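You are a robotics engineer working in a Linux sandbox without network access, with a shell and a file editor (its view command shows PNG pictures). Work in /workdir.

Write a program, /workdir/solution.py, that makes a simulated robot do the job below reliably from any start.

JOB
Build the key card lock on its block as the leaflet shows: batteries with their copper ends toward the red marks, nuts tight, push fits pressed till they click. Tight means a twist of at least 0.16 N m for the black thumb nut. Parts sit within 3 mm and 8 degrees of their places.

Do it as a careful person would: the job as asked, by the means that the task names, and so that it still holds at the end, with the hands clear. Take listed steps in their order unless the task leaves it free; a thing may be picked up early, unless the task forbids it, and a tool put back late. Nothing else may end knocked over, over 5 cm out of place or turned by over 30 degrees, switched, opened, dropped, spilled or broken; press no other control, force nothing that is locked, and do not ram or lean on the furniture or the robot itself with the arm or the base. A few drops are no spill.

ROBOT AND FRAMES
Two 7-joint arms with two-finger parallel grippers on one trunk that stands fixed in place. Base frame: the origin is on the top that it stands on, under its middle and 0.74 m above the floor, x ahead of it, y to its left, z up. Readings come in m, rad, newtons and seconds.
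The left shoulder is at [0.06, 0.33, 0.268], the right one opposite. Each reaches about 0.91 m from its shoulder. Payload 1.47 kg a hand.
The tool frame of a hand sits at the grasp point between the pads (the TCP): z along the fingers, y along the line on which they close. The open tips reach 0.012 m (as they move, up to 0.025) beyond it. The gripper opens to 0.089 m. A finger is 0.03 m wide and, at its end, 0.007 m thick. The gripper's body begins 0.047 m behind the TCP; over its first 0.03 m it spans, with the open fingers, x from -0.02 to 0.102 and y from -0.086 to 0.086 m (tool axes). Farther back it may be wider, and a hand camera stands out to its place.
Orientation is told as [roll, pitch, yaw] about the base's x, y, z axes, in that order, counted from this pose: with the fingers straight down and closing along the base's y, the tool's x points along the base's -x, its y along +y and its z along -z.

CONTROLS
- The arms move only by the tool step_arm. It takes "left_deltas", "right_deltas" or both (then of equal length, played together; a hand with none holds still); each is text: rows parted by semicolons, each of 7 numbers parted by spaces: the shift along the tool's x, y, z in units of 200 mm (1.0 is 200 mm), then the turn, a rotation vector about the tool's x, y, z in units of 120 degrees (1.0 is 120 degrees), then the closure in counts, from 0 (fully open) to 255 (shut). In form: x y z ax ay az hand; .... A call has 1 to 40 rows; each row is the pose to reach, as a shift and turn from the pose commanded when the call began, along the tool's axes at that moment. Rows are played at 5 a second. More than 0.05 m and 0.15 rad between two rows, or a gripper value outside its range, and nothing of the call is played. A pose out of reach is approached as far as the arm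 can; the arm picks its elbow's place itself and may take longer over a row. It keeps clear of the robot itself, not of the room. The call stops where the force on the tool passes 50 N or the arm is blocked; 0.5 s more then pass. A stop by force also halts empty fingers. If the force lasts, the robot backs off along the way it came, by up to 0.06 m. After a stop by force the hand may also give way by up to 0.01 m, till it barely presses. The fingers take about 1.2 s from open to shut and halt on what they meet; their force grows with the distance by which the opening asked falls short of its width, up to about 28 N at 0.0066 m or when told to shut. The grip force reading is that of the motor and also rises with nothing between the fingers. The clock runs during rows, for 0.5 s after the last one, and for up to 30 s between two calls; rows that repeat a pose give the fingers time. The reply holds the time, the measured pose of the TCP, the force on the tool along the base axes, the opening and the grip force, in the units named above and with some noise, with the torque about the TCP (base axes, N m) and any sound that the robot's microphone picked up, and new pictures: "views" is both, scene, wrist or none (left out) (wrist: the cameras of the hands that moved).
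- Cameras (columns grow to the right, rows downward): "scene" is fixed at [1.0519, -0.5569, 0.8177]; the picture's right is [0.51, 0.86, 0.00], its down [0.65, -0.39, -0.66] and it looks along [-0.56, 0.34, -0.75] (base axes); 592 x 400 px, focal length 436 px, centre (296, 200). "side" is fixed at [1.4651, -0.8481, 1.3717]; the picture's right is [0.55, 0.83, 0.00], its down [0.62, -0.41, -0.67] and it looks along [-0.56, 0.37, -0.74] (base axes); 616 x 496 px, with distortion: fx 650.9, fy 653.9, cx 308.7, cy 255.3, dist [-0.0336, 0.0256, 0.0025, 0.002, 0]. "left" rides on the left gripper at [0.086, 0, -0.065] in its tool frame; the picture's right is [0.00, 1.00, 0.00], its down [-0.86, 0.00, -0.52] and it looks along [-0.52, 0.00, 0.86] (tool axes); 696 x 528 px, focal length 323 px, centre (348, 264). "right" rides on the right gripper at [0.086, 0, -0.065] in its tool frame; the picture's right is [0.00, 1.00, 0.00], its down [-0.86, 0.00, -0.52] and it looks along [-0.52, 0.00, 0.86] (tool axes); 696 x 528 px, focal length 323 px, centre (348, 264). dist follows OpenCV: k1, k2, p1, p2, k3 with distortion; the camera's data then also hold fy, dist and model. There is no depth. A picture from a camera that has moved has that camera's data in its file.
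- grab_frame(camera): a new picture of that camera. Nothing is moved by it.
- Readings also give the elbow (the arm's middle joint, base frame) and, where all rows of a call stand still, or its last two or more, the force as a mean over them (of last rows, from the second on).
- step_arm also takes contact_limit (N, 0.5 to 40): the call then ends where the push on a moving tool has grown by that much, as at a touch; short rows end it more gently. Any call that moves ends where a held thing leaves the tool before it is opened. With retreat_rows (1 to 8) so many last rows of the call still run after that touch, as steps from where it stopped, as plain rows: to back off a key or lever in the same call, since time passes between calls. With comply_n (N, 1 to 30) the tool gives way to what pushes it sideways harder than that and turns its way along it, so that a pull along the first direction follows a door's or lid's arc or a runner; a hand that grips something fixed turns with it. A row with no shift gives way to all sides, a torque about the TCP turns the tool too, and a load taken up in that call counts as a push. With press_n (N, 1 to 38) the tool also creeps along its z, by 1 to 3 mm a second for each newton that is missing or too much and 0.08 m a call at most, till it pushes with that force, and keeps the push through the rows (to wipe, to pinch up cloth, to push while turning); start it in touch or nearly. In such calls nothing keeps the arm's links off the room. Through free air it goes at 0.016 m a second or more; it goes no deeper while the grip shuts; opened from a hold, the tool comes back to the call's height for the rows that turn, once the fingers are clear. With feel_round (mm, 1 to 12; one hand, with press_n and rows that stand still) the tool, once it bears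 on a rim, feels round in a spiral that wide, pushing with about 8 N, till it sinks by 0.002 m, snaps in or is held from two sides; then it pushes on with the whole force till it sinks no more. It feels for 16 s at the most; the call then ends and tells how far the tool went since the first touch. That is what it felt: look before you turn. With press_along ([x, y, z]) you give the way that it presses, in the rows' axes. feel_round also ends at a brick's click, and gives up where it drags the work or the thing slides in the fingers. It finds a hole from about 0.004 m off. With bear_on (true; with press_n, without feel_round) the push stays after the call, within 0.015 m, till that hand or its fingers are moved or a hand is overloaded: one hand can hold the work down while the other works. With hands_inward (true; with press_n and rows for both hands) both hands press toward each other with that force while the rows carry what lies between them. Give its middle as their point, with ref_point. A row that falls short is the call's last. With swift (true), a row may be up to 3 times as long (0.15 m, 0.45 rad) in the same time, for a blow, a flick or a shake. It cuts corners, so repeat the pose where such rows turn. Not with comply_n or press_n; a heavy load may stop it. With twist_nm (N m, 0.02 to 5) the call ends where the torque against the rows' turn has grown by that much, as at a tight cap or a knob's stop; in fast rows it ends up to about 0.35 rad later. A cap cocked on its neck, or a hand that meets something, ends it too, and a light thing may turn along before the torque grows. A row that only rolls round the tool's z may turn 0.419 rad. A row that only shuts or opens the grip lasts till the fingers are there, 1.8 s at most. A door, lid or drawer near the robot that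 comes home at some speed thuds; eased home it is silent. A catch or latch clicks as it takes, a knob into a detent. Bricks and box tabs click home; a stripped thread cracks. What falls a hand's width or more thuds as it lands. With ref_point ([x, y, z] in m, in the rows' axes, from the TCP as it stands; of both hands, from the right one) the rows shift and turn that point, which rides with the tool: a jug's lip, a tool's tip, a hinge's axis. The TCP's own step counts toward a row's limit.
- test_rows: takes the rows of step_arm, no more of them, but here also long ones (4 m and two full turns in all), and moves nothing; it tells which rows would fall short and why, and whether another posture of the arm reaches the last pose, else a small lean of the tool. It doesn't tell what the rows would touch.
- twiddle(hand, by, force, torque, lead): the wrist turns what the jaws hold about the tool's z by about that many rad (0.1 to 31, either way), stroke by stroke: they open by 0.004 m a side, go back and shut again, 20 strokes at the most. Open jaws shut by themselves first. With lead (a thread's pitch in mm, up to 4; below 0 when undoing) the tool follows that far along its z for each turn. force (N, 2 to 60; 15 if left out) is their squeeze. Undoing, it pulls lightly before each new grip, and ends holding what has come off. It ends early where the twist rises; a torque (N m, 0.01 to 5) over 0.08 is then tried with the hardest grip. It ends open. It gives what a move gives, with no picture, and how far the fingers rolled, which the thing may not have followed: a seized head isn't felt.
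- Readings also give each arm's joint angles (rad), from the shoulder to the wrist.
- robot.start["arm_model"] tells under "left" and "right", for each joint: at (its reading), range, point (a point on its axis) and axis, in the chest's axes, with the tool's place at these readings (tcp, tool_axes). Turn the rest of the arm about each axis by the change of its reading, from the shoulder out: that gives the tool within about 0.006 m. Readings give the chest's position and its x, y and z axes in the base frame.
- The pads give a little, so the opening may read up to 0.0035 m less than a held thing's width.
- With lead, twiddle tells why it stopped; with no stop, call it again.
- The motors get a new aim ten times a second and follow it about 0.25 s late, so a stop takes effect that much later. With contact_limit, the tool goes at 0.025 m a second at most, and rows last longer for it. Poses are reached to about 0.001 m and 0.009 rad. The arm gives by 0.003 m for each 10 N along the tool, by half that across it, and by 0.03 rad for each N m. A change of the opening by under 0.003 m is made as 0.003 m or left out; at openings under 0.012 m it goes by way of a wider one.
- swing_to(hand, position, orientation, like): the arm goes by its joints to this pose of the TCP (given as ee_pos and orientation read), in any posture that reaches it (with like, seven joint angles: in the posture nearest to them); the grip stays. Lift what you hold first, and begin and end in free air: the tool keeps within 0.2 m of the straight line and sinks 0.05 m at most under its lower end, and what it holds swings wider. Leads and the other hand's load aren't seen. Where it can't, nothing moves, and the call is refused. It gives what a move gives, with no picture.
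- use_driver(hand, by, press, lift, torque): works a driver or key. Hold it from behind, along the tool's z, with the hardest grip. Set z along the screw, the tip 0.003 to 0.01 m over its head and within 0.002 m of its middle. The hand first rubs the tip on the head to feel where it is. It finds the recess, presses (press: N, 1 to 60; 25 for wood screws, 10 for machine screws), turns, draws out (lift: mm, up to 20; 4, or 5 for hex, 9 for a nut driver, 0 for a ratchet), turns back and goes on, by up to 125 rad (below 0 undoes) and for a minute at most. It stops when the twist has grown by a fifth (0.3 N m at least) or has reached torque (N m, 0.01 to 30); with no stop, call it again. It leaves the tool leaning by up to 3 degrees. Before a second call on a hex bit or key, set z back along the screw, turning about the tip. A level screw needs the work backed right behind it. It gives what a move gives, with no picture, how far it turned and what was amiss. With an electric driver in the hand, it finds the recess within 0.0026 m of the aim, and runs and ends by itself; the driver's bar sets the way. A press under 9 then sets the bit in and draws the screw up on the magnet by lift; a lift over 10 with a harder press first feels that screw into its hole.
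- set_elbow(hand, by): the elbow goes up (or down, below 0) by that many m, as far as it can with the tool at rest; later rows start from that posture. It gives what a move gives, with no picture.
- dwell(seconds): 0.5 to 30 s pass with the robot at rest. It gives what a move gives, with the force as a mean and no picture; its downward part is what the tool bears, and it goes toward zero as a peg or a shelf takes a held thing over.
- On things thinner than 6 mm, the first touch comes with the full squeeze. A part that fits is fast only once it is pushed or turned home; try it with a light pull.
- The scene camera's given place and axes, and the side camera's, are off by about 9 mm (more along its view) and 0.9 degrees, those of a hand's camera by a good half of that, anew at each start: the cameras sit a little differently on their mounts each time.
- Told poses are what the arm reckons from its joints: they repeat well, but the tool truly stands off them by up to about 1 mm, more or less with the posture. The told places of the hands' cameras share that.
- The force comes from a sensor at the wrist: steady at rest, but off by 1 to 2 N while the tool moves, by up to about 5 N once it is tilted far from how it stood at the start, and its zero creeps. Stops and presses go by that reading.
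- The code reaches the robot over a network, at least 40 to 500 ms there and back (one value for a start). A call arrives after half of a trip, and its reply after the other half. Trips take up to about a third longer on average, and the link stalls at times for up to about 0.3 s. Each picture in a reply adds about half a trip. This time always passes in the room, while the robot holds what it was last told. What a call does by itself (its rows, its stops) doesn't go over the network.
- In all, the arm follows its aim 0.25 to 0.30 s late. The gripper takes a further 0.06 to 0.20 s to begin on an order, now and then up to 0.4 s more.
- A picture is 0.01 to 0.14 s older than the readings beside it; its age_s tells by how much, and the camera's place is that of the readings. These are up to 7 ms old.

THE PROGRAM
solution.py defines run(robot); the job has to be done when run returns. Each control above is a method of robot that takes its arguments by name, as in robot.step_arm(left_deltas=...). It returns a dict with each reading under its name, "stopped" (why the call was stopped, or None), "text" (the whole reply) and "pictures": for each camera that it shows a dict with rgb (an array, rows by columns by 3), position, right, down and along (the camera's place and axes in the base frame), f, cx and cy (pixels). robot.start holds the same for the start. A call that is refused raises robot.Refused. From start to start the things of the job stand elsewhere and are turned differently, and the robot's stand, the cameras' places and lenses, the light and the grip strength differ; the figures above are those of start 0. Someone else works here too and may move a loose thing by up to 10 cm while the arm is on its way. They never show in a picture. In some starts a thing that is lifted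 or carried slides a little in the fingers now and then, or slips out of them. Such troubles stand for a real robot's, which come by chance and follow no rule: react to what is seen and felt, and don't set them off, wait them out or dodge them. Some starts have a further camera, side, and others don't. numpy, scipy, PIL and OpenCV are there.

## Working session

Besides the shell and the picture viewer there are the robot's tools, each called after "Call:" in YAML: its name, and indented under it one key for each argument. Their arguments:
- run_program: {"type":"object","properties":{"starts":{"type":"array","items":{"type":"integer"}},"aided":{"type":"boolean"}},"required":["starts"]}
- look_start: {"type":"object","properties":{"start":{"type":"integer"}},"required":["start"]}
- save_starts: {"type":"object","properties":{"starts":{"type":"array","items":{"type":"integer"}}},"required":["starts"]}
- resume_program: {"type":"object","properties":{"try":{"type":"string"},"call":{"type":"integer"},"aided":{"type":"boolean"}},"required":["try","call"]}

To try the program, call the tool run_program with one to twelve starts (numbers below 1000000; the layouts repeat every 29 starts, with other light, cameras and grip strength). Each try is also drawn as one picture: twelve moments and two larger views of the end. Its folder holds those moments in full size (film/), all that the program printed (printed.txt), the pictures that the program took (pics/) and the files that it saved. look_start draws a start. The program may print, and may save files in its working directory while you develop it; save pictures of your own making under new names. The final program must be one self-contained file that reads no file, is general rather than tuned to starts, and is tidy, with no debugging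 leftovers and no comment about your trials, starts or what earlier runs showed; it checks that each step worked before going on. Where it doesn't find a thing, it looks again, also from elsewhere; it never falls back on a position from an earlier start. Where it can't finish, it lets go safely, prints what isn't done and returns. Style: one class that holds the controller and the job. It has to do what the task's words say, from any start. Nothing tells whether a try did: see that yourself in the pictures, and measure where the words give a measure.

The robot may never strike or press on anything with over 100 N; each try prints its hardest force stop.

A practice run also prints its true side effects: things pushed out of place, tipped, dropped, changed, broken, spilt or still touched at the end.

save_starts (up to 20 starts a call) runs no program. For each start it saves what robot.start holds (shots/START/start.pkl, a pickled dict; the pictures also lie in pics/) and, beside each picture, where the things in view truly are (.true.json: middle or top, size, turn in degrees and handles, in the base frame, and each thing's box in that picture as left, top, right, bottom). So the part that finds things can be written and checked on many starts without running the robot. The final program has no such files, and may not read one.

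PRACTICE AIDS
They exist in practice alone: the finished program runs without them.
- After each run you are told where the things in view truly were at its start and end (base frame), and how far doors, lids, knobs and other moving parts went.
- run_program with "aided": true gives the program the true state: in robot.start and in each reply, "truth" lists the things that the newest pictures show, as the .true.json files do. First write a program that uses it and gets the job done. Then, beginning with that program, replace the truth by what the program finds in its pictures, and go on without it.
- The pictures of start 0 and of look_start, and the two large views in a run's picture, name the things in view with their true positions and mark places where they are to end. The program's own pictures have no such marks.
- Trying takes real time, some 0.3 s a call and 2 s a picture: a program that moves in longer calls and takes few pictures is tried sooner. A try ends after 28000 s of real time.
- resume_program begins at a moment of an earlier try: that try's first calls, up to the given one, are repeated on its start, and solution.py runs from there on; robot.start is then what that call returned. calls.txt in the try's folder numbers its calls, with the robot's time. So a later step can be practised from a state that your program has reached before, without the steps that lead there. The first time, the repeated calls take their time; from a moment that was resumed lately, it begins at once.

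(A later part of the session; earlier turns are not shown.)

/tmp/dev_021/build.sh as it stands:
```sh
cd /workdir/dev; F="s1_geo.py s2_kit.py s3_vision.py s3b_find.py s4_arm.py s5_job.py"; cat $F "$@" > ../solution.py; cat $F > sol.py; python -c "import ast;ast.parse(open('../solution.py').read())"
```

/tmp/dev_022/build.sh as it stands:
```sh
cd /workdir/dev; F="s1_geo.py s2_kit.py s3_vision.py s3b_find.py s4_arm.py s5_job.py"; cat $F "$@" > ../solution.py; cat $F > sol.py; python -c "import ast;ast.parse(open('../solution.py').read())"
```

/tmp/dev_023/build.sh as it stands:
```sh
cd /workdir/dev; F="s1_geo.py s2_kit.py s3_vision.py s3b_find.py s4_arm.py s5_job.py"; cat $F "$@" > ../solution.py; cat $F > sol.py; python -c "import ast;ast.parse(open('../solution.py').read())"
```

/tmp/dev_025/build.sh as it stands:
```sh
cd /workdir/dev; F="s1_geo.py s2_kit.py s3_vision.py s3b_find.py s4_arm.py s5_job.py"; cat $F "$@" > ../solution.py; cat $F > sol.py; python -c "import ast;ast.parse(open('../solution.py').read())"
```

```bash
cd /workdir && wc -l dev/s*.py && cat dev/build.sh
```

```text
   221 dev/s1_geo.py
   213 dev/s2_kit.py
   213 dev/s3_vision.py
   163 dev/s3b_find.py
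   107 dev/s3c_askew.py
   151 dev/s4_arm.py
   790 dev/s5_job.py
    11 dev/sheet.py
  1858 dev/sol.py
  3727 total
cd /workdir/dev; F="s1_geo.py s2_kit.py s3_vision.py s3b_find.py s3c_askew.py s4_arm.py s5_job.py"; cat $F "$@" > ../solution.py; cat $F > sol.py; python -c "import ast;ast.parse(open('../solution.py').read())"
```

```bash
cd /workdir && sed -n 1,420p dev/s5_job.py
```

```text
# ---------------------------------------------------------------- the job

HANDS = ('left', 'right')
PARKED = {'left': pose((0.2, 0.68, 0.38), pointing(-90 * DEG)), 'right': pose((0.2, -0.68, 0.38), pointing(90 * DEG))}
CRUISE = 0.068
SLACK = 0.018
MOST_LEAN = 61 * DEG
UPRIGHT = pose((0, 0, MAT_TOP))
ON_BLOCK = (0.005, 0.005, 0.0007, 0.002, 0.002, 0.03)


class LockBuilder:
    def __init__(self, robot):
        self.robot, self.reply, self.arms = robot, robot.start, {}
        for hand in HANDS:
            self.hand, self.arms[hand] = hand, make_arm(robot.start, hand)
            vars(self.arm).update(aim=self.tool(), readings=1, opening=FULL_OPENING, correction=None, barred=[])
        self.block, self.parts, self.rests, self.last_seen, self.cramped = None, [], [], {}, set()
        self.held, self.clicked, self.troubles = None, False, (RuntimeError, robot.Refused)

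    def run(self):
        steps = [(name, seat) for name, kind in KINDS.items() for seat in kind.seats]
        try:
            self.clear_the_view()
            self.find_block()
            self.find_parts()
            while steps:
                self.measure_seated(self.complete(*steps[0]))
                steps.pop(0)
        except self.troubles as trouble:
            print(f'Giving up, since {trouble}. Not done:', ', '.join(name for name, _ in steps))
        try:
            for part in self.parts:
                if part.name == 'lever' and part.seat is not None:
                    self.straighten(part)
            self.let_go()
            self.park()
        except self.troubles as trouble:
            print(f'The hand is not parked, since {trouble}.')

    def complete(self, name, seat):
        """Does one step of the leaflet; after a mishap it frees the hand, looks afresh and starts the step over."""
        for attempt in range(10):
            try:
                if attempt:
                    self.let_go()
                    self.measure_block(self.look_at(self.block[:3, 3]))
                    self.forget_moved(self.survey(attempt))
                for other in KINDS:
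                    if self.missing(other) and (attempt or other == name):
                        self.find_again(other, attempt)
                return self.mount(name, seat)
            except self.troubles as trouble:
                print(f'Looking again, since {trouble}.')
        raise RuntimeError(f'the {name} would not go on')

    # ------------------------------------------------------------ moving

    @property
    def arm(self):
        return self.arms[self.hand]

    def reading(self, name):
        return np.array(self.reply[f'{self.hand}_{name}'])

    def tool(self):
        turn = Rotation.from_euler('xyz', self.reading('orientation')).as_matrix() @ DOWN
        return pose(self.reading('ee_pos'), turn)

    def note(self, reply, aim=None):
        """Takes in a reply, and keeps track of the commanded pose, from which the rows of the next call count."""
        self.reply, arm = reply, self.arm
        self.clicked |= 'snap' in reply['text']
        if aim is None or gap(aim, self.tool())[0] > 1.5 * MM or gap(aim, self.tool())[1] > 0.012:
            arm.aim, arm.readings = self.tool(), int(aim is not None)
        else:
            arm.readings = min(arm.readings + 1, 4)
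            arm.aim = between(aim, self.tool(), 1 / arm.readings)
        if self.held:
            self.held.frame = self.tool() @ self.held.in_hand
            if 'left the tool' in (reply['stopped'] or '') or self.reading('gripper_width') < 0.5 * self.held.grip.width:
                part, self.held = self.held, None
                self.lose(part, 'slipped out')

    def play(self, poses, **options):
        """Runs the tool through the poses, one for each row, and tells whether nothing stopped it."""
        counts = round(255 * (1 - self.arm.opening / FULL_OPENING))
        for first in range(0, len(poses), 40):
            steps = [inv(self.arm.aim) @ frame for frame in poses[first:first + 40]]
            rows = [' '.join(f'{value:.6f}' for value in (*step[:3, 3] / 0.2, *rotvec(step) / (120 * DEG)))
                    for step in steps]
            text = '; '.join(f'{row} {counts}' for row in rows)
            reply = self.robot.step_arm(**{self.hand + '_deltas': text}, **options)
            self.note(reply, None if reply['stopped'] or 'press_n' in options else self.arm.aim @ steps[-1])
            if reply['stopped'] or 'out of reach' in reply['text']:
                return False
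        return True

    def move(self, target, step=0.03, **options):
        return self.play(line(self.arm.aim, target, step) + [target], **options)

    def set_opening(self, opening):
        self.arm.opening = float(np.clip(opening, 0, FULL_OPENING))
        self.play([self.arm.aim] * 3)
        return float(self.reading('gripper_width'))

    def press(self, force, stroke=()):
        """Pushes straight down with this force, and then either goes through a stroke or gives way to the sides."""
        down, options = (-self.arm.aim[2, :3]).round(4).tolist(), {} if stroke else {'comply_n': 1.5}
        return self.play([self.arm.aim] * 7 + list(stroke), press_n=force, press_along=down, **options)

    def ease(self):
        """Takes the push off after a press, without sliding over what was pressed."""
        if not self.swing(raised(self.tool(), 0.3 * MM), self.reading('joint angles')):
            self.press(1)

    def swing(self, target, joints=None):
        """Goes to a pose by the joints' shortest way, as a rule with the elbow up, and tells whether that worked."""
        angles = Rotation.from_matrix(target[:3, :3] @ DOWN).as_euler('xyz')
        like = posture(self.arm, target) if joints is None else joints
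        try:
            self.note(self.robot.swing_to(hand=self.hand, position=target[:3, 3].tolist(), orientation=angles.tolist(),
                                          like=like.tolist()))
        except self.robot.Refused:
            return False
        return not self.reply['stopped']

    def cross(self, stop):
        """Swings to a stop, in short stages if the robot finds no way there in one."""
        stages = np.linspace(self.reading('joint angles'), posture(self.arm, stop), 6)[1:]
        return self.swing(stop) or not self.reply['stopped'] and all(
            self.swing(forward(self.arm, joints)[0], joints) for joints in stages)

    def load(self):
        """What rides on the tool."""
        held = [(self.held.shape, self.held.in_hand)] if self.held else []
        return [(gripper_shape(round(self.arm.opening / MM)), np.eye(4))] + held

    def route(self, target, height):
        """Stops on the way to above the target at which nothing of the load is under this height.

        A swing arches upward, so a held part, which should not fall far if it slips, gets more stops."""
        points = outline(self.load())

        def lifted(frame):
            return within_reach(self.arm, raised(frame, max(0.0, height - apply(frame, points)[:, 2].min())))

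        start, end = lifted(self.arm.aim), lifted(target)
        count = 1 + int(gap(start, end)[0] / 0.25) * bool(self.held)
        middle = np.linspace(self.posture_now(start), posture(self.arm, end), count + 1)[1:-1]
        return [start] + [lifted(forward(self.arm, joints)[0]) for joints in middle] + [end]

    def posture_now(self, tool):
        """The joint angles that a short move from here to this pose would leave."""
        joints = posture(self.arm, tool)
        joints[6] += 2 * np.pi * np.round((self.reading('joint angles')[6] - joints[6]) / (2 * np.pi))
        return joints

    def room_on(self, stops):
        """The least room that the arm and its load have as they swing from stop to stop."""
        scene, load = self.obstacles(self.held), self.load()
        postures = [self.posture_now(stops[0])] + [posture(self.arm, stop) for stop in stops[1:]]
        way = [joints for a, b in zip(postures, postures[1:]) for joints in np.linspace(a, b, int(np.abs(b - a).max() / 0.07) + 2)]
        return min(min(clearance(scene, riding(load, forward(self.arm, joints)[0])),
                       self.elbow_room(self.arm, joints) + 0.02) for joints in way)

    def travel(self, target):
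        """Goes up, swings across just high enough to clear everything, and comes down to the target."""
        lowest = min(outline(riding(self.load(), frame))[:, 2].min() for frame in (self.arm.aim, target))
        best = -np.inf, None
        for height in np.unique(np.maximum(lowest, CRUISE + np.r_[0:0.07:0.014, 0.08:0.25:0.04])):
            stops = self.route(target, height)
            room = self.room_on(stops)
            best = (room, stops) if room > best[0] + MM else best
            if room > 0.009:
                break
        first, *stops = best[1]
        arrived = self.move(first) and all(map(self.cross, stops)) and self.move(target)
        if not arrived or gap(self.tool(), target)[0] > 0.005 or gap(self.tool(), target)[1] > 0.03:
            self.arm.barred.append(target)
            raise RuntimeError('the arm did not arrive')

    def use(self, hand):
        """Changes over to this hand, with the other one out of the way."""
        if hand != self.hand:
            self.park()
            self.hand = hand
        if self.block is not None and self.arm.correction is None:
            self.calibrate_camera()

    def park(self):
        self.travel(PARKED[self.hand])

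    def clear_the_view(self):
        for self.hand in HANDS:
            self.move(raised(self.arm.aim, max(0.0, PARKED[self.hand][2, 3] - self.arm.aim[2, 3])))
            self.swing(PARKED[self.hand])

    # ------------------------------------------------------------ planning

    def things(self, *but):
        """What lies on the table, as far as it is known, without these parts."""
        parts = [(part.shape, part.frame) for part in self.parts if not any(part is other for other in but)]
        return [] if self.block is None else [(BLOCK, self.block)] + parts + self.rests

    def leaflet(self):
        return [] if self.block is None else [(LEAFLET, self.block)]

    def obstacles(self, *but):
        columns = [(COLUMN, pose(arm.points[0] * (1, 1, 0))) for arm in self.arms.values()]
        return self.things(*but) + columns + self.leaflet()

    def elbow_room(self, arm, joints):
        """How far an arm's links stay from the leaflet, the table and the room round the other arm's shoulder."""
        links = link_points(arm, joints)
        across = np.linalg.norm((links - arm.points[0] * (1, -1, 1))[:, :2], axis=1).min()
        return min(distances(self.leaflet(), links).min() - 0.05, links[:, 2].min() - 0.1, across - 0.25)

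    def effort(self, hand, tool, opening, scene, rise=0.06):
        """How awkward it is for a hand to come down to this pose; infinite if it can't."""
        arm = self.arms[hand]
        joints = posture(arm, tool)
        cost = strain(arm, joints)
        if cost < np.inf:
            cost = max(cost, strain(arm, posture(arm, raised(tool, rise))))
        if cost == np.inf or self.elbow_room(arm, joints) < 0:
            return np.inf
        cost += 3 * sum(gap(tool, barred)[0] < 0.1 and gap(tool, barred)[1] < 0.2 for barred in arm.barred)
        room = gripper_room(scene, tool, opening)
        return np.inf if room < 0.2 * MM else cost + max(0.0, 1 - room / 0.003)

    def change_cost(self, hand):
        return (hand != self.hand) * (1.0 + (self.arms[hand].correction is None))

    def plan(self, part, places, halt=False):
        """The easiest way to take a part to one of these places, on its seat or for a halt on the mat, or None."""
        options, start, kind = [], part.frame, part.kind
        floor, sprung = (MAT_TOP + 0.002, 0) if halt else (MAT_TOP + kind.seats[0][2, 3] + kind.floor, kind.sprung)
        for grip, extra in [(grip, 0) for grip in kind.grips] + [(grip, 4) for grip in kind.spare * halt]:
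            for axes in grasp_axes(grip):
                for place in places if slant(start[:3, :3] @ axes[:, 2]) < MOST_LEAN else []:
                    turns = [frame[:3, :3] @ axes for frame in (start, place)]
                    leans = np.array([slant(turn[:, 2]) for turn in turns])
                    if leans[1] < (MOST_LEAN if halt else kind.lean):
                        sight = sum(max(0.0, slant(turn @ (-0.6, 0, 0.8)) - 0.8) for turn in turns)
                        cost = grip.cost + extra + leans @ (0.4 + leans) + 2 * sight + 0.3 * gap(start, place)[1]
                        options.append((cost, grip, axes, place))
        best, scene = SimpleNamespace(cost=np.inf), self.obstacles(part)
        for tried, (cost, grip, axes, place) in enumerate(sorted(options, key=lambda option: option[0])):
            if cost >= best.cost or (tried > 500 and best.cost < np.inf):
                break
            hands = None
            for lowest in MAT_TOP + np.array([2.5, 3.3, 4.2, 7, 11, 17, 25]) * MM:
                grasp, quality = best_hold(part.shape, grip, axes, [(start, lowest), (place, floor)])
                if quality < 0.25:
                    break
                tools = start @ grasp, raised(place, sprung) @ grasp
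                able = [hand for hand, arm in self.arms.items() if best.cost - cost - self.change_cost(hand)
                        > sum(strain(arm, posture(arm, tool)) for tool in tools)]
                if not able or all(gripper_room(scene, tool, grip.width + spare) > 0.7 * MM
                                   for tool, spare in zip(tools, (0, part.kind.slack))):
                    hands = able
                    break
            if not hands:
                continue
            slack = SLACK if gripper_room(scene, tools[0], grip.width + SLACK) > 0.7 * MM else SLACK / 3
            for hand in hands:
                total = cost + 3 * (1 - quality) + self.change_cost(hand) + (slack < SLACK)
                for tool, spare in zip(tools, (slack, part.kind.slack)):
                    total += self.effort(hand, tool, grip.width + spare, scene) if total < best.cost else 0
                if total < best.cost:
                    best = SimpleNamespace(cost=total, hand=hand, grip=grip, grasp=grasp, place=place, slack=slack)
        return best if best.cost < np.inf else None

    def plan_seat(self, part, seat):
        centre = part.shape.centre
        return self.plan(part, [self.block @ seat @ pose(centre, turn) @ pose(-centre) for turn in part.kind.alike])

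    def halts(self, part, anyhow):
        """Plans to set a part down at a free and handy spot of the mat in a better way to lie, or else anyhow."""
        size, start = part.shape.radius, part.frame
        spots = apply(self.block, grid(*((low + size / 2 + 0.02, high - size / 2 - 0.02) for low, high in MAT), 0.015))
        reach = np.min([np.linalg.norm((spots - arm.points[0])[:, :2], axis=1) for arm in self.arms.values()], axis=0)
        spot = spots[np.argmax(distances(self.obstacles(part), spots, size + 0.07) - 0.3 * np.abs(reach - 0.45))]
        near_side = np.sign(apply(inv(self.block), self.arm.points[0])[0] - 0.1)
        for rest in better_lies(part.name, start, near_side) + [lie(part.name, start[2, :3])] * anyhow:
            places = [flat(*spot[:2], 0, yaw * DEG) @ rest for yaw in range(0, 360, 45)]
            while plan := self.plan(part, places, halt=True):
                yield plan
                places = [place for place in places if place is not plan.place]

    def plan_halt(self, part, seat):
        """A way to set a part down, if possible so that it can be taken on from there, or None."""
        start, plans = part.frame, []
        for plan in islice(self.halts(part, True), 6):
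            plans.append(plan)
            part.frame = on_mat(part.shape, settled(part.name, plan.place))
            onward = self.plan_seat(part, seat) or next(self.halts(part, False), None)
            part.frame = start
            if onward:
                return plan
        return next(iter(plans), None)

    # ------------------------------------------------------------ seeing

    def look(self):
        picture = self.robot.grab_frame(camera=self.hand)['pictures'][self.hand]
        hides = [(gripper_shape(round(float(self.reading('gripper_width')) / MM)), self.tool())]
        return make_view(picture, np.eye(4) if self.arm.correction is None else self.arm.correction, hides)

    def look_at(self, point, distance=0.3, floor=0.12, tilt=(0, 0, 0)):
        """A view of this point from above, or tilted so, by the hand that gets there most easily, if one does."""
        options = []
        for yaw in np.arange(0, 360, 30) * DEG:
            for lean in np.array([-15, 0, 20, 35]) * DEG:
                turn = pointing(yaw, lean)
                ray = turn @ CAMERA[:3, :3] @ (0, -0.196, 0.981)
                tool = pose(point - distance * ray - turn @ CAMERA[:3, 3], turn)
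                tool = raised(tool, max(0.0, floor - tool[2, 3]))
                for hand in HANDS:
                    cost = self.effort(hand, tool, FULL_OPENING, self.obstacles(), 0) + self.change_cost(hand)
                    cost += 3 * slant(ray @ rot(tilt)) ** 2 + 0.1 * gap(self.arms[hand].aim, tool)[1]
                    options.append((cost, hand, tool))
        cost, hand, tool = min(options, key=lambda option: option[0])
        if cost == np.inf:
            return []
        self.use(hand)
        self.arm.opening = FULL_OPENING
        self.travel(tool)
        return [self.look()]

    def block_guesses(self):
        """Places to look for the block: where the fixed cameras seem to show it, and then all over the table."""
        for camera in ('scene', 'side'):
            if camera in self.robot.start['pictures']:
                view = make_view(self.robot.grab_frame(camera=camera)['pictures'][camera])
                read_colours([view], [], None)
                for match in search([view], BLOCK, UPRIGHT, (np.eye(4), (0.1, 0.95), (-0.8, 0.8)), [], 4)[:1]:
                    yield match.frame[:3, 3]
        yield from grid((0.4, 0.65), (-0.45, 0.45), 0.25)

    def find_block(self):
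        for point in self.block_guesses():
            self.use(min(HANDS, key=lambda hand: np.linalg.norm(point - self.arms[hand].points[0])))
            views = self.look_at(point, 0.39, 0.33)
            read_colours(views, [], None)
            for match in search(views, BLOCK, UPRIGHT, around(point, 0.2), [], 4):
                if match.share > 0.45 and match.score > 0.85:
                    try:
                        self.block = match.frame
                        return self.calibrate_camera()
                    except RuntimeError:
                        self.park()
                        self.block = None
        raise RuntimeError('the block is nowhere to be seen')

    def calibrate_camera(self):
        """Looks at the block from four sides and from both ends to learn how the camera really sits on the hand."""
        self.arm.opening, views = FULL_OPENING, []
        others, out = self.things()[1:], self.block[:3, 3] - self.arm.points[0]
        height = max(0.115, outline(self.things())[:, 2].max() + 0.022)
        for end, yaw in zip((1, -1, 1, -1), np.arctan2(out[1], out[0]) + np.array([45, 135, 225, 315]) * DEG):
            tools = [pose(apply(self.block, (end * x, 0, height - MAT_TOP)), pointing(yaw))
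                     for x in np.arange(0.12, -0.17, -0.04)]
            tools = [tool for tool in tools if self.effort(self.hand, tool, FULL_OPENING, self.obstacles(), 0) < 1]
            if tools:
                self.travel(tools[0])
                views.append(self.look())
        block = self.block
        for span, windows in ((0.015, (6, 4, 2.5, 1.5, 1)), (0.002, (2.5, 1.5, 1))):
            fits = [fit([view], BLOCK, seek(view, BLOCK, block, others, span, 3 * span), others, FREE, windows=windows)
                    for view in views]
            matched = [found.matched[0] for found in fits if found.share > 0.35]
            if len(matched) < 3:
                raise RuntimeError(f'the {self.hand} camera could not be calibrated')
            correction, block = calibrate(matched, block)
            for view in views:
                view.camera = view.told @ correction
        if np.mean([found.share for found in fits]) < 0.45:
            raise RuntimeError(f'the {self.hand} camera does not show the block as it should')
        self.arm.correction = correction
        self.set_block(block)

    def survey(self, attempt=0):
        """Views of the whole mat, from other places at each attempt."""
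        across = (-0.1, -0.04, -0.16)[attempt % 3]
        points = [apply(self.block, (x, across, 0)) for x in np.linspace(-0.3, 0.3, 5 + attempt % 2)]
        if np.linalg.norm(points[0] - self.arm.aim[:3, 3]) > np.linalg.norm(points[-1] - self.arm.aim[:3, 3]):
            points.reverse()
        return [view for point in points for view in self.look_at(point)]

    def loose(self, name):
        return [part for part in self.parts if part.seat is None and part.name == name]

    def missing(self, name):
        return len(KINDS[name].seats) - sum(part.name == name for part in self.parts)

    def rests_missing(self, name):
        return name in RESTS and sum(rest is RESTS[name] for rest, _ in self.rests) < len(KINDS[name].seats)

    def add_part(self, name, frame):
        self.parts.append(SimpleNamespace(name=name, shape=SHAPES[name], kind=KINDS[name], frame=frame, seat=None))
        if self.rests_missing(name) and tilt_of(frame) < 0.05:
            self.rests.append((RESTS[name], frame))

    def forget(self, part):
        self.parts = [other for other in self.parts if other is not part]
        self.last_seen[part.name] = part.frame

    def lose(self, part, how):
        """Breaks off the work on a part whose place is no longer known."""
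        self.forget(part)
        raise RuntimeError(f'the {part.name} {how}')

    def forget_moved(self, views):
        for part in [part for part in self.parts if part.seat is None and views]:
            others = self.things(part)
            read_colours(views, without_rests(others, part.name), self.block)
            near = best_views(views, outline([(part.shape, part.frame)]))
            if judge(near, part.shape, part.frame, others, 0.002, 0).score < 0.75:
```

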